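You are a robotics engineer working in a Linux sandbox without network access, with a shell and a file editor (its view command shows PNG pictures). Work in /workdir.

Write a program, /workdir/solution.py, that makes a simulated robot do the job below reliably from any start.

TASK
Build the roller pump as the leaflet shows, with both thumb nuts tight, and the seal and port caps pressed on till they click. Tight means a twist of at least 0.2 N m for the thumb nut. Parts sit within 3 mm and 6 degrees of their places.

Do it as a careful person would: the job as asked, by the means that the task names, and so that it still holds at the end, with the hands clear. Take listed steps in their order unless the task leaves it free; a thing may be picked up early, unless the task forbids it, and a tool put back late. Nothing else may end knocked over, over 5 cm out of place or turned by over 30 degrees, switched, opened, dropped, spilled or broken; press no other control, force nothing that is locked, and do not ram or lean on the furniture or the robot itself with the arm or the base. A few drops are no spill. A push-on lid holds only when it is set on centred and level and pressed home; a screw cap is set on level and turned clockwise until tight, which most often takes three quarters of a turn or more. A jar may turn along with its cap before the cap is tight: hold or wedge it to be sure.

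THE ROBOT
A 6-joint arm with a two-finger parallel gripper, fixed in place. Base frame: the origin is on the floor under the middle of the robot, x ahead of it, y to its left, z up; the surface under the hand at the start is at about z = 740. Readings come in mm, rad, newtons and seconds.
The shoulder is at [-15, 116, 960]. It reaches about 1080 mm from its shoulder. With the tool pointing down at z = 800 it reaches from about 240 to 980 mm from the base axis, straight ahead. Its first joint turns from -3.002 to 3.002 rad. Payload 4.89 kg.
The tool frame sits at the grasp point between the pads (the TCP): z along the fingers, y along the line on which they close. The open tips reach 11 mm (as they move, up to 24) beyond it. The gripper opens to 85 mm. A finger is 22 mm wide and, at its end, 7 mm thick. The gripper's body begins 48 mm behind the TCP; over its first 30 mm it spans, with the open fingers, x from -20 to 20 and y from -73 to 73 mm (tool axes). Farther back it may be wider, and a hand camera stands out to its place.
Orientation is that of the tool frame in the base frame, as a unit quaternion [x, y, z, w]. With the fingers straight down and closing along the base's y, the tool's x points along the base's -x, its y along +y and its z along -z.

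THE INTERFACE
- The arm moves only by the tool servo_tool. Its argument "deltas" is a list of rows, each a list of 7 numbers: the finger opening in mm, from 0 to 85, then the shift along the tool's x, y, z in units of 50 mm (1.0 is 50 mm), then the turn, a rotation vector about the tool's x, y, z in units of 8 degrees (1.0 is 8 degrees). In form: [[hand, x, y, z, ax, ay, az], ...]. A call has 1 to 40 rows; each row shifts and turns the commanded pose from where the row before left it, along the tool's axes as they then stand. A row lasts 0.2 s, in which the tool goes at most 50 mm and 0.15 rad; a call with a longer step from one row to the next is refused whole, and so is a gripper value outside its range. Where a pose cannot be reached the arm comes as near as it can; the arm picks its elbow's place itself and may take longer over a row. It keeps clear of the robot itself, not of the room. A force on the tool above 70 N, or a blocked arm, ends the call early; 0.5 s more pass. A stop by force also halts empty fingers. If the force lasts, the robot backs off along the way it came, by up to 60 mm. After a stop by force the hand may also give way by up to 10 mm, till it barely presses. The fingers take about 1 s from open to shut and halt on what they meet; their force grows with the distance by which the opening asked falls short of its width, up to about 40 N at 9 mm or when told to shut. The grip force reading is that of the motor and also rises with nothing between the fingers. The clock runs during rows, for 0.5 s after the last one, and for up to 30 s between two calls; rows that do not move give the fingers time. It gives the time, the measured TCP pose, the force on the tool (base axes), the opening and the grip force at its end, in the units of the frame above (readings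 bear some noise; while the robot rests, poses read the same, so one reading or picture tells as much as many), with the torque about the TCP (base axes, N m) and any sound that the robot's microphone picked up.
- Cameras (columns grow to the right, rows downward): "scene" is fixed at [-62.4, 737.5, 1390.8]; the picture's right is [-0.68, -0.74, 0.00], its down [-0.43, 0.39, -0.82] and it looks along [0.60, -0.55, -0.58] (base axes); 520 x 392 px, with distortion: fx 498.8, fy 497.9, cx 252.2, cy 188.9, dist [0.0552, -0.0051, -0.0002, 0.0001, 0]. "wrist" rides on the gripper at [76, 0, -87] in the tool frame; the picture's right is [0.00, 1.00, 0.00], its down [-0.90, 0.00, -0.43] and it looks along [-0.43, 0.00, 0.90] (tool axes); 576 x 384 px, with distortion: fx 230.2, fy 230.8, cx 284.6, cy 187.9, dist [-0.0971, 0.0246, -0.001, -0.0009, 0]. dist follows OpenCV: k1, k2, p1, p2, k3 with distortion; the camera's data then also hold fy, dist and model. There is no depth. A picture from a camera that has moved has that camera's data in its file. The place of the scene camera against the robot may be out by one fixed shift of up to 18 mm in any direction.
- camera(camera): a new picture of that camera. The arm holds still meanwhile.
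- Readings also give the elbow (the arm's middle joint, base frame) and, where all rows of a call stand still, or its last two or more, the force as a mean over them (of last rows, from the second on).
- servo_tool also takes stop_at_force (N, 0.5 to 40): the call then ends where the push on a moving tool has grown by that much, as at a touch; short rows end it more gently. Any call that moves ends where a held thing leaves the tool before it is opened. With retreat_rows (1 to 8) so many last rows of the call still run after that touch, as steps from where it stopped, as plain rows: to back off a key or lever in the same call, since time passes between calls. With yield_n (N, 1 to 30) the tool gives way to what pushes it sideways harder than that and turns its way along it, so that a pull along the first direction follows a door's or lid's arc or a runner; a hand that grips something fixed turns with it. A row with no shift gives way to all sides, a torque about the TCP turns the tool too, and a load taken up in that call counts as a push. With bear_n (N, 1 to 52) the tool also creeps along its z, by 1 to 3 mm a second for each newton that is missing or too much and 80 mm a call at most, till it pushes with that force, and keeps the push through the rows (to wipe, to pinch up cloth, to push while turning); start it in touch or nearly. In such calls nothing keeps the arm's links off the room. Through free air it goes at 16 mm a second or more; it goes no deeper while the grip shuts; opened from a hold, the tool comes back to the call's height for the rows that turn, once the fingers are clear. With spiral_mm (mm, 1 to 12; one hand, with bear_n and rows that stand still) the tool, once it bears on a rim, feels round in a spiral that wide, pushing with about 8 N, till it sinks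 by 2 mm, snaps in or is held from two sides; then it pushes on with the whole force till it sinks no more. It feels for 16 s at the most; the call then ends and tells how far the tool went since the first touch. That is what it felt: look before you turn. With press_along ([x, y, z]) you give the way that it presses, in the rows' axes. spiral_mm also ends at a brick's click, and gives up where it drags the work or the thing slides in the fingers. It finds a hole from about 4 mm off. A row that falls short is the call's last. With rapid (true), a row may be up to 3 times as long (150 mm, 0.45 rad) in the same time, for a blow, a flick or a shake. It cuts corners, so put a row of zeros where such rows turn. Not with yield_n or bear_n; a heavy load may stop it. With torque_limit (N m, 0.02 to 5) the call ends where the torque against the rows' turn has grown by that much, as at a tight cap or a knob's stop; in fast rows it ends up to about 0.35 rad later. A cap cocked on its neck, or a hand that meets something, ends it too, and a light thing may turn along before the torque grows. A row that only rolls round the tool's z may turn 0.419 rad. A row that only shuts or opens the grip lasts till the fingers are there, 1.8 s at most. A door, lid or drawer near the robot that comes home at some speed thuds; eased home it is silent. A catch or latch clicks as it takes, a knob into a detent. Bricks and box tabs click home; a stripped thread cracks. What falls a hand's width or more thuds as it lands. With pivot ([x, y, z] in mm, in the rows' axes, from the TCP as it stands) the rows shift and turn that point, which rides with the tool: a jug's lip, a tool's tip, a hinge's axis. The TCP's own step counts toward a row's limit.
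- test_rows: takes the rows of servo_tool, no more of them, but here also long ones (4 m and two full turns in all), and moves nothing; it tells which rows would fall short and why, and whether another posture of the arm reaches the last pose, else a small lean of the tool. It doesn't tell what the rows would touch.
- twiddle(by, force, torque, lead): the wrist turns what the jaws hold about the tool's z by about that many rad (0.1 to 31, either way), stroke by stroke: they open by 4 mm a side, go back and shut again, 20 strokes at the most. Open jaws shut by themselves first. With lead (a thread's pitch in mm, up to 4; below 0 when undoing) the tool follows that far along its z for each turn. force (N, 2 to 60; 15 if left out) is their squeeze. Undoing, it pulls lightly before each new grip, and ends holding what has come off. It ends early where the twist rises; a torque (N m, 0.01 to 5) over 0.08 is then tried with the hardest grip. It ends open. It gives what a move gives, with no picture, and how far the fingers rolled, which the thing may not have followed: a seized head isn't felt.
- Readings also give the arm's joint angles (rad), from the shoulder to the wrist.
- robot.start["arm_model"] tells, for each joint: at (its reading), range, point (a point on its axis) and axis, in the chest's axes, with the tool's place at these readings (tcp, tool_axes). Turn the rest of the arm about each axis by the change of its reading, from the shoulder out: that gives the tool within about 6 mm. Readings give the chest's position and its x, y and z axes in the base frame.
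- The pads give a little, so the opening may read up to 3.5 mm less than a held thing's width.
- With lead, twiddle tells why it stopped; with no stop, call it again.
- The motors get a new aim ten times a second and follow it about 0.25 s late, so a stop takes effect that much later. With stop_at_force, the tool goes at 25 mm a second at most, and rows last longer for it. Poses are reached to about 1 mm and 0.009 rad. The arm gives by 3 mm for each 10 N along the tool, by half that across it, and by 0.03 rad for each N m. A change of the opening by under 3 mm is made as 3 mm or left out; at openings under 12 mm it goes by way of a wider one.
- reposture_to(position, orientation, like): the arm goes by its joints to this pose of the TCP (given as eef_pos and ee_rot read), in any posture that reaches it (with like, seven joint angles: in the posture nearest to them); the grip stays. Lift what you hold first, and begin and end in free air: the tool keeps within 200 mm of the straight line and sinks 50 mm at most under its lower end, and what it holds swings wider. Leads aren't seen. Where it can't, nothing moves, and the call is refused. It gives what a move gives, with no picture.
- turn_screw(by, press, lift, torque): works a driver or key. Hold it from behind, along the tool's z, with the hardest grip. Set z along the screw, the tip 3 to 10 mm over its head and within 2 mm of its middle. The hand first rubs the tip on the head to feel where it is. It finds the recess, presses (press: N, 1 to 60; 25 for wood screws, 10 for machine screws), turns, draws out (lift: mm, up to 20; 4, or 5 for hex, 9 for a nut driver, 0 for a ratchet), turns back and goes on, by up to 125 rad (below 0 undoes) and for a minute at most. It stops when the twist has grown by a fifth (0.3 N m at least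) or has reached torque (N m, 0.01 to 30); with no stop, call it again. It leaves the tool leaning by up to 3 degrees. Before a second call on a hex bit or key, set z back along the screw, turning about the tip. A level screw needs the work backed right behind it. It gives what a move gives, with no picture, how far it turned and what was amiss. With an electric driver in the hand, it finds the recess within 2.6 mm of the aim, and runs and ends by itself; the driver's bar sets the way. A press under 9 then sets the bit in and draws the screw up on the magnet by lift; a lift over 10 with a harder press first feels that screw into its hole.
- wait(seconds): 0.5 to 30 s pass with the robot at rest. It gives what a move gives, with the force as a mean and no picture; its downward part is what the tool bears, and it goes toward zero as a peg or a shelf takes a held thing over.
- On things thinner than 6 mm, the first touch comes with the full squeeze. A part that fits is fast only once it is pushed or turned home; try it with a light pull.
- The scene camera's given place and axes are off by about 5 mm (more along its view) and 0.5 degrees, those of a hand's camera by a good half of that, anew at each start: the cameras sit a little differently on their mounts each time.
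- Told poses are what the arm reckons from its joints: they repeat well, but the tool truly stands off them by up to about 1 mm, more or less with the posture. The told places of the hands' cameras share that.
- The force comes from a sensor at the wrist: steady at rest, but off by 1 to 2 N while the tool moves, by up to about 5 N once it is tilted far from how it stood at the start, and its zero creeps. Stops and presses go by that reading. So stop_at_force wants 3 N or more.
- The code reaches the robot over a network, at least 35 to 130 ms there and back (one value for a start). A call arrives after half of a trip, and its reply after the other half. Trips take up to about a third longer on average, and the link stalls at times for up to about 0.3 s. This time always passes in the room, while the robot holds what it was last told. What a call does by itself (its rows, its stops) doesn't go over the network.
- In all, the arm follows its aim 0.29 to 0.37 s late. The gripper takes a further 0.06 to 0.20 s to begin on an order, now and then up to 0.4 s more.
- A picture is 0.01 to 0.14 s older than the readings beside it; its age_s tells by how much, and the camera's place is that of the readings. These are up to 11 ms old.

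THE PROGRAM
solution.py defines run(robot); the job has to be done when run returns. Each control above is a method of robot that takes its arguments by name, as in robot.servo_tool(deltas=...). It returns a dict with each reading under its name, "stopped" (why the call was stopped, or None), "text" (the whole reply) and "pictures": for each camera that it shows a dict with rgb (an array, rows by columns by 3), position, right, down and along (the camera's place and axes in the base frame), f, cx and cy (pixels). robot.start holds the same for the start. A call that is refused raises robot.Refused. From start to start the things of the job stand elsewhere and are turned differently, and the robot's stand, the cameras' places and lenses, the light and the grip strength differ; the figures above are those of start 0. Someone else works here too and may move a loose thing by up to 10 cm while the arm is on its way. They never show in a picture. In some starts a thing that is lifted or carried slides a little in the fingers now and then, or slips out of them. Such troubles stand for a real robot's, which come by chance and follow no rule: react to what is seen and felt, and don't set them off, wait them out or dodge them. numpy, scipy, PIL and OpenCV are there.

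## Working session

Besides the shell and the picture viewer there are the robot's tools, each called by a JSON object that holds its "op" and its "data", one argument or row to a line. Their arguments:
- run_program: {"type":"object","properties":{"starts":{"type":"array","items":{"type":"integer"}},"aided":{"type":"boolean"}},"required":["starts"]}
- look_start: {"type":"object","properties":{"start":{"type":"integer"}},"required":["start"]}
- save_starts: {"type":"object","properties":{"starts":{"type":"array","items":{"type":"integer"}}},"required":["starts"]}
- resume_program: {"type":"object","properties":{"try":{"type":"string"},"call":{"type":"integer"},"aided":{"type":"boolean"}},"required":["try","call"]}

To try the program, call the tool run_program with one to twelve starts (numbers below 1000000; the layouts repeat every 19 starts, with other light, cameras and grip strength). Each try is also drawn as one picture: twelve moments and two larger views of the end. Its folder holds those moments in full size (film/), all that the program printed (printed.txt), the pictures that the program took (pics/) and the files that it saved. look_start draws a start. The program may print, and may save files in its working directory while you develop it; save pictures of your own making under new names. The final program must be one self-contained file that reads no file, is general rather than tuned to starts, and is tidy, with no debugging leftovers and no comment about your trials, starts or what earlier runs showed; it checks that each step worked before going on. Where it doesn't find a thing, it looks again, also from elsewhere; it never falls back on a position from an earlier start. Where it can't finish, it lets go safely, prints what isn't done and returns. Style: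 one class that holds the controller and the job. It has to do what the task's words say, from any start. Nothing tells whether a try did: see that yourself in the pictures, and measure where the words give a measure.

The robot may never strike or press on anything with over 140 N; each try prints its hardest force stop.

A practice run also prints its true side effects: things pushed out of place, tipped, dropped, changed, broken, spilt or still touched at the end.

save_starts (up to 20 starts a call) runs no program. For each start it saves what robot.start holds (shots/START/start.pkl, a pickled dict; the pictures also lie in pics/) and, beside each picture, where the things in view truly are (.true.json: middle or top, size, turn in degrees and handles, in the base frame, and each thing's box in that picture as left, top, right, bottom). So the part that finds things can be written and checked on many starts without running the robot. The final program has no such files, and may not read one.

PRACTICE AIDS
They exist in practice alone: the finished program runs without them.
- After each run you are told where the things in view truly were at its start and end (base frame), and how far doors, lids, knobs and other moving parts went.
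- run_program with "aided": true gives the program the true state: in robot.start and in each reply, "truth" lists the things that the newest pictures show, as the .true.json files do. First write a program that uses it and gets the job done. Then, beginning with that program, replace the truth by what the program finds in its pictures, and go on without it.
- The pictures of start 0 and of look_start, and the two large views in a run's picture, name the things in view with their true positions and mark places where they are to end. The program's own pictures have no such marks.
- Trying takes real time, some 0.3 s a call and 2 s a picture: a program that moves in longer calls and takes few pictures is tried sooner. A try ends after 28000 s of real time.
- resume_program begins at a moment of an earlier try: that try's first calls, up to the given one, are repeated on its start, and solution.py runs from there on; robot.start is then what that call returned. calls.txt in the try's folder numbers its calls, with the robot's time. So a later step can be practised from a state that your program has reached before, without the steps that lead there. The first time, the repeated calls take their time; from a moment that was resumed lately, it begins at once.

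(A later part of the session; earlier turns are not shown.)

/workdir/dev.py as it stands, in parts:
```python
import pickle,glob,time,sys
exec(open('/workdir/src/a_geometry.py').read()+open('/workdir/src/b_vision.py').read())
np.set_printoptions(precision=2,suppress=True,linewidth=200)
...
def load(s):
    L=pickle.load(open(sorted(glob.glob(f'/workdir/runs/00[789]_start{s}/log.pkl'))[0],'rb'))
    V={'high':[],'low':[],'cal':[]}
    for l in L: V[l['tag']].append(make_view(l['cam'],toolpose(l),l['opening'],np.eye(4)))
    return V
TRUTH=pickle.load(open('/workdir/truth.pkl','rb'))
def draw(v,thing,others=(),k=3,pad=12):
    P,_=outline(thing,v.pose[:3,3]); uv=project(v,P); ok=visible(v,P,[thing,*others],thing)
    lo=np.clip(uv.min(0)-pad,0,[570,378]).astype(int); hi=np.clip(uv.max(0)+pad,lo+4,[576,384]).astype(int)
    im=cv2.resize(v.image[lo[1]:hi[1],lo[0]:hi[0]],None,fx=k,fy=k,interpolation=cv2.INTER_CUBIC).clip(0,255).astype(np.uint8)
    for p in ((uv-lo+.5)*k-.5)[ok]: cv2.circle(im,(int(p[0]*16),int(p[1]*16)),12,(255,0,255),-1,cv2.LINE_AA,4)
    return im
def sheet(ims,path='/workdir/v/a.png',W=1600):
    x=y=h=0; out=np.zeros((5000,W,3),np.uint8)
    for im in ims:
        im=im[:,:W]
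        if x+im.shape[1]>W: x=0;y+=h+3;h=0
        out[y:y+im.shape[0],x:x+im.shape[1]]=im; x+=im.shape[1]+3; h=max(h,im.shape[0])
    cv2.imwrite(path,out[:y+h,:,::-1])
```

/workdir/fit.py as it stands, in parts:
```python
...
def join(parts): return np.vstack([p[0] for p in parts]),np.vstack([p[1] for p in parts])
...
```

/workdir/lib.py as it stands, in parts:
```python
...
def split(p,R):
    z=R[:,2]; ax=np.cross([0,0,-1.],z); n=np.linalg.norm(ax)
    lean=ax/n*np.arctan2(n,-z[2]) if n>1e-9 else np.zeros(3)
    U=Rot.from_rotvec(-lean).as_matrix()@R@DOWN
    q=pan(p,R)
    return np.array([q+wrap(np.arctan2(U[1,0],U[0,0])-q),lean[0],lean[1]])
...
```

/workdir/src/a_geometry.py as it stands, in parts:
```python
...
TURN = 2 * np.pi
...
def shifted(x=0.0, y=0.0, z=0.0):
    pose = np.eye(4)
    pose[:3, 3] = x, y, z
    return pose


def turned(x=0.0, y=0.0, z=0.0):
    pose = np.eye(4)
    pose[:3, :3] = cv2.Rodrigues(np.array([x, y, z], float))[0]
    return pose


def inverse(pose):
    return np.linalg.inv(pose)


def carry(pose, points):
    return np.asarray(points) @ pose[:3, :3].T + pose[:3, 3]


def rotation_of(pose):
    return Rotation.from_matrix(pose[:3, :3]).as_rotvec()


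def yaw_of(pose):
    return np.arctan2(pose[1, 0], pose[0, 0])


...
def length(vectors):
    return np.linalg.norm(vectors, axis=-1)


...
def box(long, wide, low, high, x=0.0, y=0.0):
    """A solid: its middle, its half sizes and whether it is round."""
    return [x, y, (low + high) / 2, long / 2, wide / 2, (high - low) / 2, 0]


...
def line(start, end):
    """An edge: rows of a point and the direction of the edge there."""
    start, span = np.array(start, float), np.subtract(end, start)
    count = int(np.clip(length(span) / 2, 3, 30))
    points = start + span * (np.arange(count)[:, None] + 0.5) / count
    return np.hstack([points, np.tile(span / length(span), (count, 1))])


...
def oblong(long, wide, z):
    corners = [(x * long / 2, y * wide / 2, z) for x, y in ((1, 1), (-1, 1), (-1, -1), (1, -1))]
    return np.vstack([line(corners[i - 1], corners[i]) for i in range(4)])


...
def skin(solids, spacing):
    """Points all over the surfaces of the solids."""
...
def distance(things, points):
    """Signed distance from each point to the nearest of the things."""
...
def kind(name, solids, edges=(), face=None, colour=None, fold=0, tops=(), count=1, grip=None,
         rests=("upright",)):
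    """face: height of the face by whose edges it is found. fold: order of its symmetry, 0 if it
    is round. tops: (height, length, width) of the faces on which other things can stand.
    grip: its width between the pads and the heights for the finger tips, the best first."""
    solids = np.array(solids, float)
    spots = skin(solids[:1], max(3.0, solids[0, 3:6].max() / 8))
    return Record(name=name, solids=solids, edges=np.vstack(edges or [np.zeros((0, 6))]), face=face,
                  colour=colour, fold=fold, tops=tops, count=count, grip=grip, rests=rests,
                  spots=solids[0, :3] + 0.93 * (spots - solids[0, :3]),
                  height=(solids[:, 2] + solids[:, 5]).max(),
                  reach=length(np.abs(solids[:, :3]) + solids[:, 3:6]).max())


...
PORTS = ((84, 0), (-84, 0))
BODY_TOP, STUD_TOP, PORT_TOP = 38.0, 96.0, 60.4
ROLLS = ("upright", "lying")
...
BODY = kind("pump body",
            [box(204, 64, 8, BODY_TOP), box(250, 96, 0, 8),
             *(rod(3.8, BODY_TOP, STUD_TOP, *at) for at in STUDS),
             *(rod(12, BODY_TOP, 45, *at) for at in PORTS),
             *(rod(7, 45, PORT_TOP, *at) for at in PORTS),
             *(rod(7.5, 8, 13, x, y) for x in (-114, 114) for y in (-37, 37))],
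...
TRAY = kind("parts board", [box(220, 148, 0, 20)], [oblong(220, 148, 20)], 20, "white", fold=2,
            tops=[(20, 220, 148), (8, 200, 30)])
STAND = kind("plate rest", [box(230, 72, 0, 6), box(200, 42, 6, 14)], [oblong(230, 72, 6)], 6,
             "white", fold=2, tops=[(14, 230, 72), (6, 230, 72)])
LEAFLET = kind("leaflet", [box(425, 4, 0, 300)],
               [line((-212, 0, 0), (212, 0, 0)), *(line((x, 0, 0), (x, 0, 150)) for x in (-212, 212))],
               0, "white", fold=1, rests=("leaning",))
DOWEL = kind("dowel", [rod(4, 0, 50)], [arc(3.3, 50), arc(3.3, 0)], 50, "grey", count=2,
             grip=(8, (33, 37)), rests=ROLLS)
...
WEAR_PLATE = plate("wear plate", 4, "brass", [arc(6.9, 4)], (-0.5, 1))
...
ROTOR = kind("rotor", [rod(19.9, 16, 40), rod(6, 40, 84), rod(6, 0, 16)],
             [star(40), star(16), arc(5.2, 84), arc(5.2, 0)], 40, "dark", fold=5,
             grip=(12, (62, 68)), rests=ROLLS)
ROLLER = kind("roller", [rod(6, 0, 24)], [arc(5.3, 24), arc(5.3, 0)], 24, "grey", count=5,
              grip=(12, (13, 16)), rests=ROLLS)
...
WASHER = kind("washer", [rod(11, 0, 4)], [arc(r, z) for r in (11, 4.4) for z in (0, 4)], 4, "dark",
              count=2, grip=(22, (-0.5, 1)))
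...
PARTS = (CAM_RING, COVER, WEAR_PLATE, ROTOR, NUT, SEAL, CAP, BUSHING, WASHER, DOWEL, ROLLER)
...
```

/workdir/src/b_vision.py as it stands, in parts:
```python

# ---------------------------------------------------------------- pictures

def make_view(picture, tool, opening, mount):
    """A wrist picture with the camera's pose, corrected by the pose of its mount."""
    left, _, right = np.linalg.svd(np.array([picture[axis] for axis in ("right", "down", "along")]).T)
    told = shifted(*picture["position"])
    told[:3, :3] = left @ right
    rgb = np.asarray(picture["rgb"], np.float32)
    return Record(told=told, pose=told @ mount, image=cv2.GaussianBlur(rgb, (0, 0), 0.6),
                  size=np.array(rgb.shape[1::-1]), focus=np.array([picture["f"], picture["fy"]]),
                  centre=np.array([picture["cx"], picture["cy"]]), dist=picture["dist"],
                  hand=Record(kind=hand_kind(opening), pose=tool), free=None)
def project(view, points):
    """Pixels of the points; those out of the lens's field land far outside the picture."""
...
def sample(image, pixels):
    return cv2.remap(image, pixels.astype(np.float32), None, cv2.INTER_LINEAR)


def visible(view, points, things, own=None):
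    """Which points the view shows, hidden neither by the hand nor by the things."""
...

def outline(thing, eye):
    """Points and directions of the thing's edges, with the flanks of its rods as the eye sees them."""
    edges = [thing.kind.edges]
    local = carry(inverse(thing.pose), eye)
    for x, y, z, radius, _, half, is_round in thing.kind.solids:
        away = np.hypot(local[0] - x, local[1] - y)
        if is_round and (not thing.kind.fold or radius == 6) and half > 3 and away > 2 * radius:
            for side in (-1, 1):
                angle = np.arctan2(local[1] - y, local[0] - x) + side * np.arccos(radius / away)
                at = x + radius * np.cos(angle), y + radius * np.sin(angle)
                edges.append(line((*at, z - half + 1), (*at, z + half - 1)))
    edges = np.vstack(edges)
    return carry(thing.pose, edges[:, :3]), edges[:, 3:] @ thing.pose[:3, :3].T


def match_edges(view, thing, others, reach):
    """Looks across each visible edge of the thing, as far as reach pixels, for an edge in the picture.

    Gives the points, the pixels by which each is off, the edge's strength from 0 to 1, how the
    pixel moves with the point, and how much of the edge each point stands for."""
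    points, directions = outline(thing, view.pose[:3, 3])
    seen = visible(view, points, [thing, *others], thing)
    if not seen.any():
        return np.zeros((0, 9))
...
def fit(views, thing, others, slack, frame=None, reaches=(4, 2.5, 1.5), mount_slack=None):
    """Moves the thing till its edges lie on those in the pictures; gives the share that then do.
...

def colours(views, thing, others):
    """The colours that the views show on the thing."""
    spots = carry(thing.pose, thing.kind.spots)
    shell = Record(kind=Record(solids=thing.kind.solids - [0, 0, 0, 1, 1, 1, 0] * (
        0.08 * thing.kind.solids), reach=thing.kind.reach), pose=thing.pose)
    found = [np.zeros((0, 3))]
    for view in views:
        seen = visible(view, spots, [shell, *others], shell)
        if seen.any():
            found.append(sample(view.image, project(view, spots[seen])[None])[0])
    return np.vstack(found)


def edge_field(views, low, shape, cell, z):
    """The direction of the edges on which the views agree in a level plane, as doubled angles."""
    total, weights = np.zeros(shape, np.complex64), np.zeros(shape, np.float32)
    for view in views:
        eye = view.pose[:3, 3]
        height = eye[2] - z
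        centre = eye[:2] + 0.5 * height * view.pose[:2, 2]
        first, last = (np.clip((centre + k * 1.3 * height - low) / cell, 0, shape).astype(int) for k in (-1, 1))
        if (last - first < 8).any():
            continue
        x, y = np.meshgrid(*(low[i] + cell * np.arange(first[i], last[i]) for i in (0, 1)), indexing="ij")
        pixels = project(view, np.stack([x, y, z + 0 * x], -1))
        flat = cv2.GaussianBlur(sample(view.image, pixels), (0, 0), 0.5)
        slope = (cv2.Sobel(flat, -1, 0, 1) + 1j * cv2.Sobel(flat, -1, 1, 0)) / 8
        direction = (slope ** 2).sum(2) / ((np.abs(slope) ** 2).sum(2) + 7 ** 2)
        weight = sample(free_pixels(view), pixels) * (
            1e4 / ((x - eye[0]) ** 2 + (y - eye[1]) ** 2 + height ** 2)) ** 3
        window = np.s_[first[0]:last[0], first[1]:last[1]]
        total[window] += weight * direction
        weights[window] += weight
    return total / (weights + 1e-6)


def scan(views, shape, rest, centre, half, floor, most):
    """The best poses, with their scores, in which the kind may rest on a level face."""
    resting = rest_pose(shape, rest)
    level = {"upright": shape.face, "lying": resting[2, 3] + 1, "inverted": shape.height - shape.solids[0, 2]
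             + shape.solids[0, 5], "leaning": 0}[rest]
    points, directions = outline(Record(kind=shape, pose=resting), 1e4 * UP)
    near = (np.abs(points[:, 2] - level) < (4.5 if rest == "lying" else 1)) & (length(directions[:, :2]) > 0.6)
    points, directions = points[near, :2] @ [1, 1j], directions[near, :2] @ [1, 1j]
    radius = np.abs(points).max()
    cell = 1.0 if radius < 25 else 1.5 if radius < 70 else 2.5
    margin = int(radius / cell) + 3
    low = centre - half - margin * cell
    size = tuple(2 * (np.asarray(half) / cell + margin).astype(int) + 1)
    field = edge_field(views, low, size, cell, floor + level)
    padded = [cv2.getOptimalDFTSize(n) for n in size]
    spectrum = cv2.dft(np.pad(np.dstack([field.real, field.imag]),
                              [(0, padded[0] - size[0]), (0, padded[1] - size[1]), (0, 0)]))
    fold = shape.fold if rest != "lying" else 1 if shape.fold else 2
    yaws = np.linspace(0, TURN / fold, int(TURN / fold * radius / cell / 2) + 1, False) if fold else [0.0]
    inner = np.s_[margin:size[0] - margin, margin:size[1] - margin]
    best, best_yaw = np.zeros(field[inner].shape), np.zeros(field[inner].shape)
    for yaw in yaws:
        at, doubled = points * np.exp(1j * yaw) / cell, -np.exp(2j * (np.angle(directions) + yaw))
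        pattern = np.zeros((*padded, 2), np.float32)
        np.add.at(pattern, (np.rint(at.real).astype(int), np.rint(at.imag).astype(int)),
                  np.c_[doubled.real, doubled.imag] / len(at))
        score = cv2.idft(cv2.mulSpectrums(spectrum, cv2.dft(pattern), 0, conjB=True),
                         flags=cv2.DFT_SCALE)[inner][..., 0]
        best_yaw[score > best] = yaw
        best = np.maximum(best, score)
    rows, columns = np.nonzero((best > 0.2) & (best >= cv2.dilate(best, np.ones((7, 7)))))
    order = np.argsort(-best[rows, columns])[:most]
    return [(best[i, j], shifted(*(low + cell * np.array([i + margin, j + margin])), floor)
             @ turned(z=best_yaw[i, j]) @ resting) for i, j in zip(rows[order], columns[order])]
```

```bash
cd /workdir && python3 - <<'EOF'
s=open('src/b_vision.py').read()
s=s.replace("""    yaws = np.linspace(0, TURN / fold, int(TURN / fold * radius / cell / 2) + 1, False) if fold else [0.0]
""","""    first, span = (-2.3, 1.5) if rest == "leaning" else (0.0, TURN / fold if fold else 0.0)
    yaws = first + np.linspace(0, span, int(span * radius / cell / 2) + 1, False)
""")
s=s.replace("""    rows, columns = np.nonzero((best > 0.2) & (best >= cv2.dilate(best, np.ones((7, 7)))))
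""","""    window = np.ones((2 * int(3 + radius / cell / 4) + 1,) * 2)
    rows, columns = np.nonzero((best > 0.2) & (best >= cv2.dilate(best, window)))
""")
open('src/b_vision.py','w').write(s)
EOF
cat > t3.py <<'EOF'
from dev import *
NAME={'dowel':'pump dowel','bushing':'bronze bushing','wear plate':'brass wear plate','cam ring':'cam ring','rotor':'pump rotor','roller':'pump roller','cover':'pump cover','washer':'thick washer','thumb nut':'thumb nut','port cap':'port cap','seal':'shaft seal'}
def feat(c,ref):
    r=np.log((c+4)/(ref+4)); return np.c_[r[:,0]-r[:,1],r[:,1]-r[:,2],r[:,1]]
R={}
for s in map(int,sys.argv[1:]):
    V=load(s); known=[]; rows=[]
    for K,rest in ((BODY,'upright'),(TRAY,'upright'),(STAND,'upright'),(LEAFLET,'leaning')):
        c0,h0=(np.array([730,100.]),np.array([380,680.])) if K is not LEAFLET else (known[0].pose[:2,3]+[200,0],np.array([130,400.]))
        C=scan(V['high'],K,rest,c0,h0,740,5); best=None
        for sc,P in C:
            th=Record(kind=K,pose=P); sh=fit(V['high'],th,[],[5,5,0,0,0,.05])
            if best is None or sh*sc>best[0]: best=(sh*sc,th,sh,sc)
        th=best[1]; known.append(th)
        if K is BODY:
            sh=fit(V['cal'],th,[],[5,5,2,0,0,.05],reaches=(8,6,4,2.5,1.5,1.5),mount_slack=[4,4,3,.01,.01,.01])
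            mount=inverse(V['cal'][0].told)@V['cal'][0].pose
            for v in V['high']+V['low']: v.pose=v.told@mount
            print(s,'body',th.pose[:3,3],np.degrees(yaw_of(th.pose)).round(1),round(sh,2),'mount',mount[:3,3],rotation_of(mount)*1000)
            g=np.stack(np.meshgrid(np.arange(-200,150,10.),np.arange(-400,400,10.),[0]),-1).reshape(-1,3)+th.pose[:3,3]
            ref=np.median(np.vstack([sample(v.image,project(v,g[ok])[None])[0] for v in V['low'] for ok in [visible(v,g,[])] if ok.any()]),0)
        rows.append((K.name,rest,best[3],best[2],th.pose,feat(colours(V['high'],th,[]),ref),True,0))
    print('   ',[(k.pose[:2,3].round(0),round(np.degrees(yaw_of(k.pose)))) for k in known[1:]],ref)
    b=known[0].pose[:2,3]
    for K in PARTS:
        sup=[(b+[30,-80],np.array([300,640.]),740)]
        if K is ROLLER: sup.append((b,np.array([50,130.]),748))
        if K is DOWEL: sup=[(known[1].pose[:2,3],np.array([120,120.]),748)]
        if K in(WASHER,WEAR_PLATE): sup=[(known[2].pose[:2,3],np.array([120,120.]),754)]
        for c0,h0,z in sup:
          for rest in K.rests[:2 if K in (ROLLER,ROTOR) else 1]:
            if rest=='lying' and z!=740: continue
            for sc,P in scan(V['low'],K,rest,c0,h0,z,K.count+(5 if z==740 else 2)):
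                th=Record(kind=K,pose=P); mid=carry(P,K.solids[0,:3])
                if K not in(DOWEL,) and distance(known,mid[None])[0]<0: continue
                W=sorted([v for v in V['low'] if visible(v,carry(P,K.spots),known).mean()>0.3],key=lambda v:length(v.pose[:3,3]-mid))[:3]
                if not W: continue
                sh=fit(W,th,known,[2,2,0,0,0,.1],reaches=(2.5,1.5,1.5)); c=colours(W,th,known)
                m=carry(th.pose,[0,0,K.height/2]); T=[t for t in TRUTH[s] if t['name']==NAME[K.name] and length(m-t['centre'])<4.5]
                rows.append((K.name,rest,sc,sh,th.pose,feat(c,ref),bool(T),length((m-T[0]['centre'])[:2]) if T else 0))
    pickle.dump((rows,[k.pose for k in known],mount,ref),open(f'/tmp/det{s}.pkl','wb'))
EOF
(time python3 t3.py 0 1 2 3 4 5 6 7 8 9 > /tmp/o1) 2>&1 | grep real & python3 t3.py 10 11 12 13 14 15 16 17 18 > /tmp/o2; wait; cat /tmp/o1 /tmp/o2 | sed 's/array//g'
```

```text
real	1m48.853s
0 body [660.43 250.35 739.74] -89.8 0.93 mount [2.15 1.91 0.32] [ 0.8  -1.   -0.12]
    [(([545., 530.]), 86), (([510., -13.]), 93), (([862., 311.]), -88)] [117.19 137.49 133.96]
1 body [659.99 149.5  739.72] -90.1 0.93 mount [-1.07 -0.09  3.27] [3.55 1.6  7.86]
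    [(([686., 427.]), 86), (([ 481., -145.]), 81), (([837., 273.]), -99)] [117.9  131.21 122.32]
2 body [709.85 200.32 739.87] -90.2 0.94 mount [2.02 0.99 2.56] [-3.69  1.03  3.94]
    [(([606., 459.]), 86), (([549., -59.]), 87), (([887., 184.]), -91)] [146.4  146.66 126.03]
3 body [760.28 198.95 740.22] -90.0 0.95 mount [-2.43  3.52  4.22] [ 0.31  5.26 -1.89]
    [(([692., 452.]), 89), (([628., -71.]), 96), (([931., 251.]), -80)] [113.55 114.49 103.09]
4 body [659.51 150.05 739.24] -89.9 0.95 mount [ 1.63  1.87 -2.41] [-1.29  4.66 -1.3 ]
    [(([621., 428.]), 84), (([ 521., -108.]), 84), (([857., 197.]), -85)] [129.7  137.44 118.04]
5 body [709.46 200.99 738.78] -89.8 0.9 mount [-0.2   1.39 -1.93] [0.82 4.41 2.92]
    [(([661., 495.]), 85), (([527., -66.]), 86), (([894., 211.]), -97)] [107.52 109.35  99.4 ]
6 body [659.89 200.1  739.05] -90.2 0.93 mount [ 3.54  1.71 -0.21] [-1.35  1.36  6.32]
    [(([700., 480.]), 109), (([485., -88.]), 92), (([848., 241.]), -90)] [109.12 112.69 103.16]
7 body [710.16 150.31 739.93] -90.0 0.95 mount [ 0.77  3.47 -1.09] [-1.84 -0.02 -2.3 ]
    [(([583., 382.]), 108), (([524., -76.]), 95), (([922., 122.]), -90)] [107.95 112.77 100.65]
8 body [709.72 149.8  739.66] -89.9 0.94 mount [-1.43  3.01 -4.45] [-4.38  2.54 -2.68]
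    [(([651., 424.]), 90), (([ 531., -151.]), 83), (([841., 233.]), -93)] [95.51 96.42 82.92]
9 body [660.37 199.89 740.09] -89.9 0.95 mount [0.12 0.83 2.58] [-1.35  8.3  -2.6 ]
    [(([592., 467.]), 90), (([501., -75.]), 90), (([804., 145.]), -89)] [106.78 116.2  111.93]
10 body [659.87 200.23 739.31] -90.0 0.92 mount [ 0.41  0.57 -3.87] [-0.92  4.01  3.04]
    [(([562., 446.]), 103), (([575., -86.]), 85), (([868., 178.]), -101)] [105.21 104.98  94.51]
11 body [710.09 149.99 739.75] -89.8 0.94 mount [-1.87  4.09 -1.2 ] [1.15 6.33 1.01]
    [(([651., 425.]), 90), (([538., -98.]), 95), (([891., 154.]), -92)] [126.71 131.68 119.04]
12 body [759.85 249.9  739.14] -89.9 0.94 mount [ 0.11 -0.11  0.33] [-0.99  4.76  0.08]
    [(([767., 503.]), 93), (([602., -36.]), 83), (([933., 340.]), -86)] [108.73 114.29 106.06]
13 body [859.61 100.1  739.12] -89.8 0.9 mount [ 3.2  -1.14  5.21] [-2.32  4.63 -7.72]
    [(([800., 376.]), 90), (([ 701., -143.]), 111), (([1035.,  226.]), -94)] [116.47 122.55 113.09]
14 body [760.28 199.95 739.92] -90.1 0.94 mount [-0.08  2.82  3.36] [ 1.26  6.87 -0.64]
    [(([728., 492.]), 91), (([604., -72.]), 105), (([903., 178.]), -77)] [123.3  135.78 126.06]
15 body [760.04  -0.46 739.57] -89.9 0.94 mount [ 4.04 -0.12 -1.65] [-2.76  2.4   2.03]
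    [(([765., 317.]), 108), (([ 590., -297.]), 94), (([967., -24.]), -85)] [134.75 132.36 112.67]
16 body [710.55 200.   740.47] -89.9 0.94 mount [-1.63 -0.57  2.76] [-0.03  7.16 -1.58]
    [(([652., 475.]), 90), (([657., -98.]), 64), (([928., 215.]), -108)] [ 99.53 109.77 109.15]
17 body [659.72 198.99 739.67] -90.3 0.94 mount [-0.6  -0.32 -1.93] [-3.52 -0.11 -1.99]
    [(([667., 506.]), 65), (([482., -97.]), 93), (([853., 300.]), -99)] [111.18 112.91 104.41]
18 body [810.14 199.57 739.92] -90.1 0.94 mount [ 0.66 -1.63 -1.21] [0.18 4.31 4.36]
    [(([756., 478.]), 90), (([623.,  -7.]), 97), (([979., 221.]), -94)] [ 95.47 101.15  98.81]
```

```bash
cd /workdir
cat > t4.py <<'EOF'
from dev import *
from collections import defaultdict
G=defaultdict(list)
for s in range(19):
    rows,_,_,ref=pickle.load(open(f'/tmp/det{s}.pkl','rb'))
    for n,rest,sc,sh,P,f,ok,e in rows:
        if len(f): G[(n,rest,ok)].append([s,sc,sh,*np.median(f,0),e,*P[:3,3]])
for k in sorted(G):
    a=np.array(G[k])
    if k[2]: print(f'{k[0]:11s}{k[1]:8s} TRUE n={len(a):3d}',' '.join(f'{n}[{a[:,i].min():.2f} {np.median(a[:,i]):.2f} {a[:,i].max():.2f}]' for i,n in zip(range(1,7),'scan share rg gb lum err'.split())))
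    else:
        a=a[np.argsort(-a[:,2])]; print(f'{k[0]:11s}{k[1]:8s} false n={len(a):3d} share',a[:12,2])
EOF
python3 t4.py
```

```text
bushing    upright  false n= 52 share [0.56 0.55 0.55 0.55 0.54 0.54 0.53 0.53 0.52 0.52 0.52 0.52]
bushing    upright  TRUE n= 17 scan[0.78 0.88 0.95] share[0.84 0.96 0.99] rg[0.23 0.32 0.35] gb[0.29 0.39 0.43] lum[-0.65 -0.37 -0.02] err[0.10 0.44 1.05]
cam ring   upright  false n= 25 share [0.31 0.3  0.28 0.28 0.27 0.27 0.26 0.25 0.25 0.25 0.25 0.24]
cam ring   upright  TRUE n= 19 scan[0.89 0.91 0.93] share[0.85 0.96 1.00] rg[0.81 0.88 0.96] gb[0.01 0.04 0.06] lum[-0.77 -0.68 -0.45] err[0.12 0.66 1.40]
cover      upright  false n= 42 share [0.39 0.34 0.31 0.29 0.29 0.28 0.28 0.27 0.27 0.26 0.26 0.26]
cover      upright  TRUE n= 19 scan[0.75 0.93 0.96] share[0.78 0.92 0.97] rg[0.02 0.05 0.07] gb[-0.08 -0.06 -0.03] lum[0.15 0.49 0.58] err[0.01 0.49 2.69]
dowel      upright  false n= 38 share [0.41 0.4  0.27 0.23 0.2  0.2  0.19 0.18 0.18 0.18 0.17 0.17]
dowel      upright  TRUE n= 38 scan[0.43 0.65 0.87] share[0.61 0.76 0.89] rg[0.06 0.07 0.08] gb[0.00 0.01 0.02] lum[0.17 0.29 0.40] err[0.09 0.69 2.36]
leaflet    leaning  TRUE n= 19 scan[0.77 0.96 0.98] share[0.68 0.84 0.94] rg[0.04 0.07 0.09] gb[-0.04 -0.02 -0.01] lum[0.43 0.50 0.61] err[0.00 0.00 0.00]
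parts boardupright  TRUE n= 19 scan[0.94 0.96 0.98] share[0.95 0.99 1.00] rg[0.00 0.07 0.14] gb[-0.10 -0.00 0.01] lum[0.54 0.63 0.70] err[0.00 0.00 0.00]
plate rest upright  TRUE n= 19 scan[0.89 0.92 0.94] share[0.84 0.97 0.99] rg[0.03 0.07 0.12] gb[-0.01 0.01 0.02] lum[0.44 0.50 0.55] err[0.00 0.00 0.00]
port cap   upright  false n= 66 share [0.97 0.96 0.94 0.93 0.92 0.91 0.89 0.89 0.88 0.88 0.87 0.86]
port cap   upright  TRUE n= 20 scan[0.92 0.95 0.96] share[0.77 0.90 0.98] rg[0.08 0.23 0.26] gb[0.60 0.84 1.05] lum[0.09 0.27 0.40] err[0.16 0.62 1.22]
pump body  upright  TRUE n= 19 scan[0.61 0.77 0.84] share[0.32 0.66 0.86] rg[-0.20 -0.14 -0.12] gb[-0.29 -0.26 -0.22] lum[-0.28 -0.14 -0.09] err[0.00 0.00 0.00]
roller     lying    false n= 69 share [0.62 0.6  0.56 0.54 0.52 0.51 0.5  0.49 0.48 0.46 0.46 0.45]
roller     lying    TRUE n=  3 scan[0.54 0.57 0.61] share[0.42 0.57 0.63] rg[0.00 0.02 0.04] gb[-0.07 -0.06 -0.03] lum[-0.00 0.07 0.22] err[0.46 1.41 1.50]
roller     upright  false n=175 share [0.57 0.52 0.47 0.47 0.46 0.45 0.44 0.43 0.42 0.42 0.42 0.4 ]
roller     upright  TRUE n= 63 scan[0.56 0.78 0.96] share[0.61 0.82 0.93] rg[-0.04 0.00 0.05] gb[-0.05 -0.01 0.01] lum[-0.56 -0.27 0.16] err[0.03 0.54 1.72]
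rotor      lying    false n= 85 share [0.52 0.52 0.49 0.45 0.45 0.44 0.41 0.4  0.38 0.34 0.32 0.31]
rotor      lying    TRUE n=  1 scan[0.45 0.45 0.45] share[0.56 0.56 0.56] rg[0.04 0.04 0.04] gb[-0.04 -0.04 -0.04] lum[-1.02 -1.02 -1.02] err[0.31 0.31 0.31]
rotor      upright  false n=  9 share [0.18 0.13 0.1  0.1  0.08 0.05 0.02 0.01 0.  ]
rotor      upright  TRUE n= 18 scan[0.38 0.45 0.53] share[0.60 0.73 0.85] rg[-0.03 -0.00 0.01] gb[-0.03 -0.01 0.01] lum[-1.07 -0.93 -0.68] err[0.20 0.83 1.31]
seal       upright  false n= 80 share [0.97 0.94 0.94 0.94 0.93 0.93 0.92 0.92 0.9  0.89 0.89 0.87]
thumb nut  upright  false n= 68 share [0.96 0.96 0.94 0.92 0.91 0.9  0.89 0.88 0.87 0.84 0.83 0.82]
thumb nut  upright  TRUE n= 23 scan[0.75 0.84 0.96] share[0.81 0.90 0.96] rg[0.10 0.22 0.26] gb[0.21 0.57 0.65] lum[-0.46 -0.09 0.56] err[0.18 0.56 1.30]
washer     upright  false n= 38 share [0.45 0.44 0.42 0.41 0.41 0.41 0.39 0.39 0.39 0.38 0.38 0.38]
washer     upright  TRUE n= 38 scan[0.71 0.83 0.88] share[0.68 0.84 0.91] rg[0.05 0.07 0.08] gb[-0.05 -0.03 -0.01] lum[-0.65 -0.46 -0.15] err[0.08 0.76 1.90]
wear plate upright  false n= 38 share [0.43 0.38 0.38 0.38 0.38 0.37 0.37 0.37 0.36 0.36 0.36 0.36]
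wear plate upright  TRUE n= 19 scan[0.76 0.83 0.86] share[0.74 0.89 0.95] rg[0.06 0.26 0.28] gb[0.24 0.70 0.74] lum[-0.20 -0.09 0.60] err[0.11 1.00 1.46]
```

```bash
cd /workdir && cat > t5.py <<'EOF'
from dev import *
K={k.name:k for k in (*PARTS,BODY,TRAY,STAND,LEAFLET)}
ims=[]
for s in (1,2,3,15,18):
    V=load(s); rows,kn,mount,ref=pickle.load(open(f'/tmp/det{s}.pkl','rb'))
    for v in V['low']: v.pose=v.told@mount
    known=[Record(kind=k,pose=p) for k,p in zip((BODY,TRAY,STAND,LEAFLET),kn)]
    print(s,[(t['centre'],t['size'],t['yaw'],t['tilt']) for t in TRUTH[s] if t['tilt']>10])
    for n,rest,sc,sh,P,f,ok,e in rows:
        if rest=='lying' and (ok or (sh>0.5 and n=='roller')):
            th=Record(kind=K[n],pose=P); print('  ',n,ok,round(sc,2),round(sh,2),P[:3,3])
            W=sorted([v for v in V['low'] if visible(v,carry(P,K[n].spots),known).mean()>0.3],key=lambda v:length(v.pose[:3,3]-P[:3,3]))[:3]
            ims+=[draw(v,th,known,k=5 if n=='roller' else 4,pad=8) for v in W]
sheet(ims)
EOF
python3 t5.py
```

```text
1 [([728.0, 219.0, 759.0], [39.0, 40.0, 84.0], 78.0, 90)]
   rotor True 0.45 0.56 [729.22 260.7  758.91]
2 [([777.0, 134.0, 746.0], [12.0, 12.0, 24.0], 80.0, 90)]
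   roller True 0.54 0.57 [789.11 132.37 746.  ]
3 [([795.0, 350.0, 746.0], [12.0, 12.0, 24.0], 102.0, 90)]
15 [([832.0, 91.0, 746.0], [12.0, 12.0, 24.0], -88.0, 90)]
   roller True 0.61 0.63 [819.95  89.2  746.  ]
18 [([739.0, 326.0, 746.0], [12.0, 12.0, 24.0], 88.0, 90)]
   roller True 0.57 0.42 [726.53 325.4  746.  ]
   roller False 0.49 0.6 [ 648.69 -113.84  746.  ]
```

View /workdir/v/a.png

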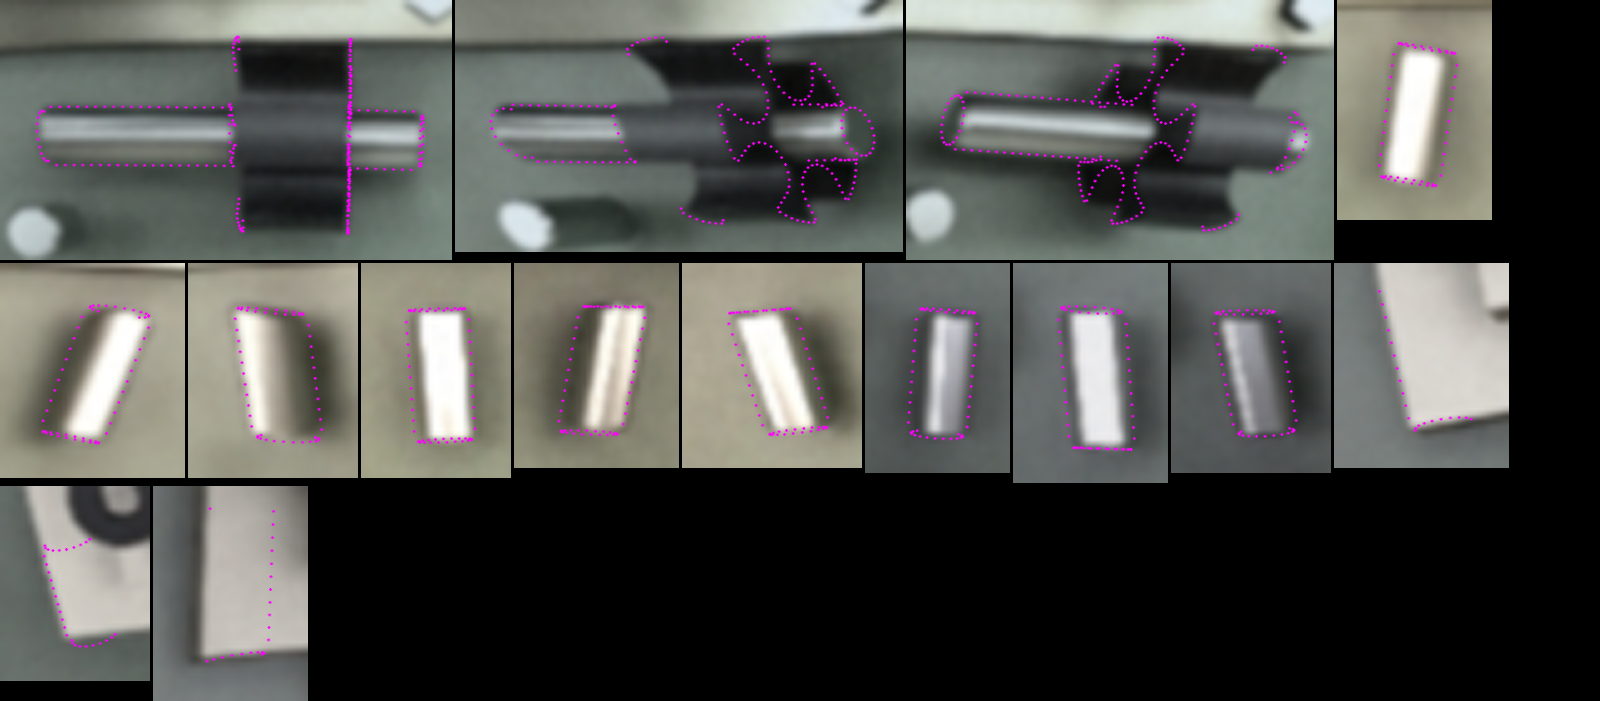

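```bash
cd /workdir && python3 - <<'EOF'
s=open('src/b_vision.py').read()
a=s.index('def outline('); b=s.index('def match_edges(')
s=s[:a]+'''def outline(thing, eye):
    """Points and directions of the thing's edges, with the flanks of its rods as the eye sees them.

    The flanks of a lying steel rod mirror the table; what shows is the band that mirrors the room."""
    edges = [thing.kind.edges]
    local, up = carry(inverse(thing.pose), eye), thing.pose[2, :3]
    for x, y, z, radius, _, half, is_round in thing.kind.solids:
        sight = complex(local[0] - x, local[1] - y)
        steel = radius <= 6 and thing.kind is not BODY
        if is_round and (steel or not thing.kind.fold) and half > 3 and abs(sight) > 2 * radius:
            middle, spread = np.angle(sight), np.arccos(radius / abs(sight))
            if steel and abs(up[2]) < 0.3:
                middle, spread = np.angle(sight / abs(sight) + complex(*up[:2])), 0.75
            for angle in (middle - spread, middle + spread):
                at = x + radius * np.cos(angle), y + radius * np.sin(angle)
                edges.append(line((*at, z - half + 1), (*at, z + half - 1)))
    edges = np.vstack(edges)
    return carry(thing.pose, edges[:, :3]), edges[:, 3:] @ thing.pose[:3, :3].T


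'''+s[b:]
a=s.index('def colours('); b=s.index('def edge_field(')
s=s[:a]+'''def colours(views, points, things, own=None):
    """The colours that the views show at the points."""
    found = [np.zeros((0, 3))]
    for view in views:
        seen = visible(view, points, things, own)
        if seen.any():
            found.append(sample(view.image, project(view, points[seen])[None])[0])
    return np.vstack(found)


def has_colour(views, thing, others, table_colour):
    """Whether the thing has its kind's tint against the table, glare aside."""
    found = colours(views, carry(thing.pose, thing.kind.spots), [thing, *others], thing)
    if (found.max(1) < 245).sum() > 0.15 * len(found):
        found = found[found.max(1) < 245]
    if len(found) < 5:
        return False
    red, green, blue = np.log((found + 4) / (table_colour + 4)).T
    tint = np.median([red - green, green - blue, green], axis=1)
    return all(low < value < high for value, (low, high) in zip(tint, TINTS[thing.kind.colour]))


'''+s[b:]
s=s.replace("""    level = {"upright": shape.face, "lying": resting[2, 3] + 1, "inverted": shape.height - shape.solids[0, 2]
             + shape.solids[0, 5], "leaning": 0}[rest]""","""    level = {"lying": resting[2, 3] + 3, "inverted": shape.height}.get(rest, shape.face)""")
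s=s.replace("def scan(views, shape, rest, centre, half, floor, most):","def scan(views, shape, rest, centre, half, floor):")
s=s.replace("order = np.argsort(-best[rows, columns])[:most]","order = np.argsort(-best[rows, columns])[:200]")
s=s.replace("(best > 0.2)","(best > 0.25)")
s=s.replace('"""The best poses, with their scores, in which','"""Poses, the likeliest first, in which')
s=s.replace("""    return [(best[i, j], shifted(*(low + cell * np.array([i + margin, j + margin])), floor)
             @ turned(z=best_yaw[i, j]) @ resting) for i, j in zip(rows[order], columns[order])]""","""    return [shifted(*(low + cell * np.array([i + margin, j + margin])), floor)
            @ turned(z=best_yaw[i, j]) @ resting for i, j in zip(rows[order], columns[order])]""")
s+='''

def middle_of(thing):
    return carry(thing.pose, thing.kind.solids[0, :3])


def judge(views, thing, others, table_colour, slack=2.0):
    """Fits a resting thing to the views that show it best; gives how sure it is that it is there."""
    spots, middle = carry(thing.pose, thing.kind.spots), middle_of(thing)
    views = sorted(views, key=lambda view: length(view.pose[:3, 3] - middle))[:7]
    views = [view for view in views if visible(view, spots, others).mean() > 0.3][:3]
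    if not views:
        return 0.0
    share = fit(views, thing, others, [slack, slack, 0, 0, 0, 0.1], shifted(*middle),
                (2.5, 1.5, 1.5) if slack < 3 else (6, 4, 2.5, 1.5))
    return share * has_colour(views, thing, others, table_colour)


def floors(shape, things, table):
    """The level faces on which the kind may rest: the table, then the tops of the things."""
    yield None, table, None
    for thing in things:
        for height, *size in thing.kind.tops if thing.pose[2, 2] > 0.99 else ():
            yield thing, thing.pose[2, 3] + height, np.array(size) / 2
        if thing.kind is TRAY and shape is DOWEL:
            yield thing, thing.pose[2, 3] + TRAY_POCKET, np.array([100, 64])


def overlap(thing, others):
    """How deep the thing and the others would reach into each other."""
    return -distance(others, carry(thing.pose, np.vstack([thing.kind.spots, thing.kind.solids[:, :3]]))).min()


def detect(views, shape, wanted, known, region, table, table_colour):
    """The surest things of a kind, as many as wanted, in the region (its corners) and clear of the known."""
    found = []
    for rest, (support, z, size) in product(shape.rests, list(floors(shape, known, table))):
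        low, high = region
        if support is not None:
            extent = np.abs(support.pose[:2, :2]) @ size
            low, high = np.maximum(low, support.pose[:2, 3] - extent), np.minimum(high, support.pose[:2, 3] + extent)
        if (high <= low).any() or sum(thing.share > SURE for thing in found) >= wanted:
            continue
        in_pocket = support is not None and support.kind is TRAY and z < support.pose[2, 3] + TRAY.height - 1
        others = [thing for thing in known if not (in_pocket and thing is support)]
        tries = wanted + 6
        for pose in scan(views, shape, rest, (low + high) / 2, (high - low) / 2, z):
            thing = Record(kind=shape, pose=pose, rest=rest, share=0.0)
            on_it = support is None or (np.abs(carry(inverse(support.pose), middle_of(thing))[:2]) < size).all()
            if tries and on_it and overlap(thing, others) < 1.5:
                tries -= 1
                thing.share = judge(views, thing, others, table_colour)
                found.append(thing)
    best = []
    for thing in sorted(found, key=lambda thing: -thing.share):
        if thing.share > LIKELY and overlap(thing, best) < 0.5:
            best.append(thing)
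    return best[:wanted]
'''
s=s.replace('''# ---------------------------------------------------------------- pictures
''','''# ---------------------------------------------------------------- pictures

SURE, LIKELY = 0.62, 0.42  # shares of a thing's edges that show in the pictures
TINTS = {  # ranges of log(red / green), log(green / blue) and log(green), each against the table's
    "blue": ((-1, -0.03), (-1, -0.1), (-2, 1)), "white": ((-0.2, 0.25), (-0.25, 0.2), (0.15, 2)),
    "grey": ((-0.25, 0.25), (-0.3, 0.22), (-2, 2)), "dark": ((-0.2, 0.2), (-0.2, 0.2), (-4, 0.2)),
    "red": ((0.45, 2), (-0.3, 0.4), (-3, 1)), "green": ((-2, -0.12), (-0.1, 1), (-2, 1)),
    "bronze": ((0.14, 0.8), (0.12, 0.8), (-2, 1)), "brass": ((-0.05, 0.45), (0.1, 1.2), (-2, 2)),
    "yellow": ((-0.05, 0.4), (0.4, 2.5), (-0.6, 2))}

''',1)
open('src/b_vision.py','w').write(s)
g=open('src/a_geometry.py').read()
g=g.replace("tops=[(20, 220, 148), (8, 200, 30)])","tops=[(20, 220, 148)])")
g=g.replace("BODY_TOP, STUD_TOP, PORT_TOP = 38.0, 96.0, 60.4","BODY_TOP, STUD_TOP, PORT_TOP, TRAY_POCKET = 38.0, 96.0, 60.4, 8.0")
g=g.replace("""    spots = skin(solids[:1], max(3.0, solids[0, 3:6].max() / 8))
""","""    spots = skin(solids[:1] - [0, 0, 0, 0.5, 0.5, 0.5, 0], max(3.0, solids[0, 3:6].max() / 8))
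""").replace("""rests=rests,
                  spots=solids[0, :3] + 0.93 * (spots - solids[0, :3]),
""","""rests=rests, spots=spots,
""")
g=g.replace('''STAND = kind("plate rest", [box(230, 72, 0, 6), box(200, 42, 6, 14)], [oblong(230, 72, 6)], 6,''','''STAND = kind("plate rest", [box(230, 72, 0, 6), box(192, 40, 6, 14)], [oblong(230, 72, 6)], 6,''')
open('src/a_geometry.py','w').write(g)
EOF
cat > t3.py <<'EOF'
from dev import *
NAME={'dowel':'pump dowel','bushing':'bronze bushing','wear plate':'brass wear plate','cam ring':'cam ring','rotor':'pump rotor','roller':'pump roller','cover':'pump cover','washer':'thick washer','thumb nut':'thumb nut','port cap':'port cap','seal':'shaft seal'}
for s in map(int,sys.argv[1:]):
    V=load(s); t0=time.time()
    _,kn,mount,ref=pickle.load(open(f'/tmp/det{s}.pkl','rb'))
    for v in V['high']+V['low']: v.pose=v.told@mount
    known=[Record(kind=k,pose=p) for k,p in zip((BODY,TRAY,STAND,LEAFLET),kn)]
    b=kn[0][:2,3]; out=[]
    for K in PARTS:
        F=detect(V['low'],K,K.count,known,(b-[270,700],b+[330,560]),kn[0][2,3],ref); known+=F
        for th in F:
            m=carry(th.pose,[0,0,K.height/2]); T=[t for t in TRUTH[s] if t['name']==NAME[K.name] and length(m-t['centre'])<4.5]
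            nT=sum(t['name']==NAME[K.name] for t in TRUTH[s])
            if th.share<0.68 or th.rest!='upright' or (not T and nT==K.count): out.append(f"{K.name} {th.rest} {th.share:.2f} {'ok' if T else '??'} {m.round(0)}")
        if len(F)<K.count: out.append(f'MISSING {K.name} {K.count-len(F)}')
    print(s,f'{time.time()-t0:.0f}s',' | '.join(out),flush=True)
    pickle.dump([(k.kind.name,k.pose,getattr(k,'rest','upright')) for k in known],open(f'/tmp/map{s}.pkl','wb'))
EOF
mkdir -p cache; cp /tmp/det*.pkl cache/; python3 t3.py 0 1 2 3 4 5 6 7 8 9 > /tmp/o1 & python3 t3.py 10 11 12 13 14 15 16 17 18 > /tmp/o2; wait; cat /tmp/o1 /tmp/o2
```

```text
0 16s dowel upright 0.63 ok [538. 443. 773.] | MISSING roller 1
1 19s rotor lying 0.85 ?? [980. 529. 759.] | dowel upright 0.62 ok [691. 514. 773.] | dowel lying 0.58 ?? [458. -80. 750.] | roller lying 0.50 ?? [711. 233. 746.] | roller lying 0.45 ?? [483. -37. 752.]
2 15s dowel upright 0.67 ok [611. 547. 773.] | dowel upright 0.66 ok [598. 371. 773.] | roller lying 0.60 ok [777. 134. 746.]
3 17s dowel lying 0.72 ?? [620.  36. 758.] | dowel upright 0.64 ok [689. 364. 773.] | roller lying 0.72 ok [795. 349. 746.] | MISSING roller 1
4 12s dowel lying 0.79 ?? [ 882. -170.  743.] | dowel upright 0.66 ok [628. 515. 773.]
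5 20s rotor upright 0.61 ok [505. 497. 781.] | washer upright 0.68 ok [ 524. -109.  756.] | dowel lying 0.62 ?? [559.   8. 762.] | dowel upright 0.60 ok [653. 408. 773.] | roller lying 0.47 ?? [553.  39. 752.]
6 14s dowel lying 0.59 ?? [481.  21. 750.] | dowel upright 0.57 ok [727. 396. 773.] | roller upright 0.64 ok [669. 317. 759.]
7 10s dowel upright 0.62 ok [554. 465. 773.]
8 13s dowel lying 0.68 ?? [540. -42. 758.] | dowel upright 0.61 ok [650. 337. 773.]
9 17s dowel lying 0.62 ?? [497.  32. 758.] | dowel upright 0.59 ok [591. 555. 773.] | roller lying 0.45 ?? [466.   7. 760.] | roller lying 0.43 ?? [466. -22. 760.]
10 19s dowel lying 0.70 ?? [582.  20. 758.] | dowel lying 0.68 ?? [612.  -5. 758.] | roller upright 0.62 ok [471. 549. 751.]
11 18s rotor upright 0.68 ok [810. 472. 782.] | dowel lying 0.64 ?? [ 934. -169.  744.] | dowel upright 0.61 ok [650. 337. 773.] | roller lying 0.42 ?? [ 906. -342.  746.]
12 17s dowel lying 0.68 ?? [640.  -7. 750.] | roller lying 0.55 ?? [631.  68. 752.] | roller lying 0.44 ?? [575.  20. 752.]
13 17s rotor upright 0.66 ok [664. 469. 781.] | dowel lying 0.72 ?? [ 720. -115.  750.] | dowel lying 0.66 ?? [703. -55. 750.] | MISSING roller 1
14 13s dowel upright 0.67 ok [727. 404. 773.] | dowel lying 0.62 ?? [561. -26. 758.]
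15 15s dowel upright 0.67 ok [737. 400. 773.] | dowel upright 0.62 ok [791. 233. 773.] | roller lying 0.78 ok [832.  90. 746.] | roller lying 0.44 ?? [ 567. -189.  752.]
16 18s dowel lying 0.65 ?? [702.   2. 750.] | dowel upright 0.62 ok [651. 387. 773.] | roller lying 0.46 ?? [721. -21. 764.]
17 16s dowel upright 0.67 ok [702. 586. 773.] | dowel lying 0.64 ?? [442. -14. 758.] | roller lying 0.50 ?? [447. -80. 760.]
18 16s dowel lying 0.86 ?? [647.  47. 750.] | dowel lying 0.63 ?? [584.  30. 750.] | roller lying 0.72 ok [739. 325. 746.] | roller lying 0.45 ?? [587.  17. 760.]
```

```bash
cd /workdir && cat > t5.py <<'EOF'
from dev import *
K={k.name:k for k in (*PARTS,BODY,TRAY,STAND,LEAFLET)}
ims=[]
for s in range(19):
    M=pickle.load(open(f'/tmp/map{s}.pkl','rb')); known=[Record(kind=K[n],pose=p,rest=r) for n,p,r in M]
    V=None
    for t in TRUTH[s]:
        if t['name']=='pump roller' and not any(k.kind is ROLLER and length(middle_of(k)-t['centre'])<4 for k in known):
            if V is None:
                V=load(s); _,kn,mount,ref=pickle.load(open(f'/tmp/det{s}.pkl','rb'))
                for v in V['low']: v.pose=v.told@mount
            th=Record(kind=ROLLER,pose=shifted(*t['centre'])@shifted(z=-12)); o=[k for k in known if getattr(k,'rest')!='lying']
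            sh=judge(V['low'],th,o,ref); print(s,t['centre'],'share %.2f overlap %.1f'%(sh,overlap(th,o)),carry(inverse(known[0].pose),t['centre']).round())
            W=sorted([v for v in V['low'] if visible(v,carry(th.pose,ROLLER.spots),o).mean()>0.3],key=lambda v:length(v.pose[:3,3]-th.pose[:3,3]))[:3]
            ims+=[draw(v,th,o,k=4,pad=10) for v in W]
sheet(ims)
EOF
python3 t5.py
```

```text
0 [622.0, 442.0, 752.0] share 0.69 overlap -3.3 [-192.  -38.   12.]
1 [496.0, 478.0, 752.0] share 0.74 overlap -99.0 [-328. -165.   12.]
1 [475.0, 180.0, 752.0] share 0.73 overlap -35.5 [ -30. -185.   12.]
3 [581.0, 437.0, 752.0] share 0.76 overlap -30.3 [-238. -179.   12.]
5 [834.0, 276.0, 752.0] share 0.60 overlap -61.1 [-75. 125.  13.]
9 [491.0, 342.0, 752.0] share 0.80 overlap -25.2 [-142. -169.   12.]
9 [480.0, 598.0, 752.0] share 0.77 overlap -38.8 [-399. -179.   12.]
11 [539.0, 544.0, 752.0] share 0.74 overlap -34.7 [-395. -170.   12.]
12 [852.0, 427.0, 752.0] share 0.67 overlap -1.1 [-177.   92.   13.]
12 [873.0, 216.0, 752.0] share 0.70 overlap -54.7 [ 34. 113.  13.]
13 [923.0, 208.0, 752.0] share 0.62 overlap -9.5 [-108.   64.   13.]
15 [876.0, 245.0, 752.0] share 0.62 overlap -4.2 [-245.  116.   12.]
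16 [823.0, 242.0, 752.0] share 0.82 overlap -59.5 [-42. 112.  12.]
17 [787.0, 265.0, 752.0] share 0.75 overlap -52.9 [-67. 127.  12.]
18 [914.0, 279.0, 752.0] share 0.78 overlap -50.4 [-80. 104.  12.]
```

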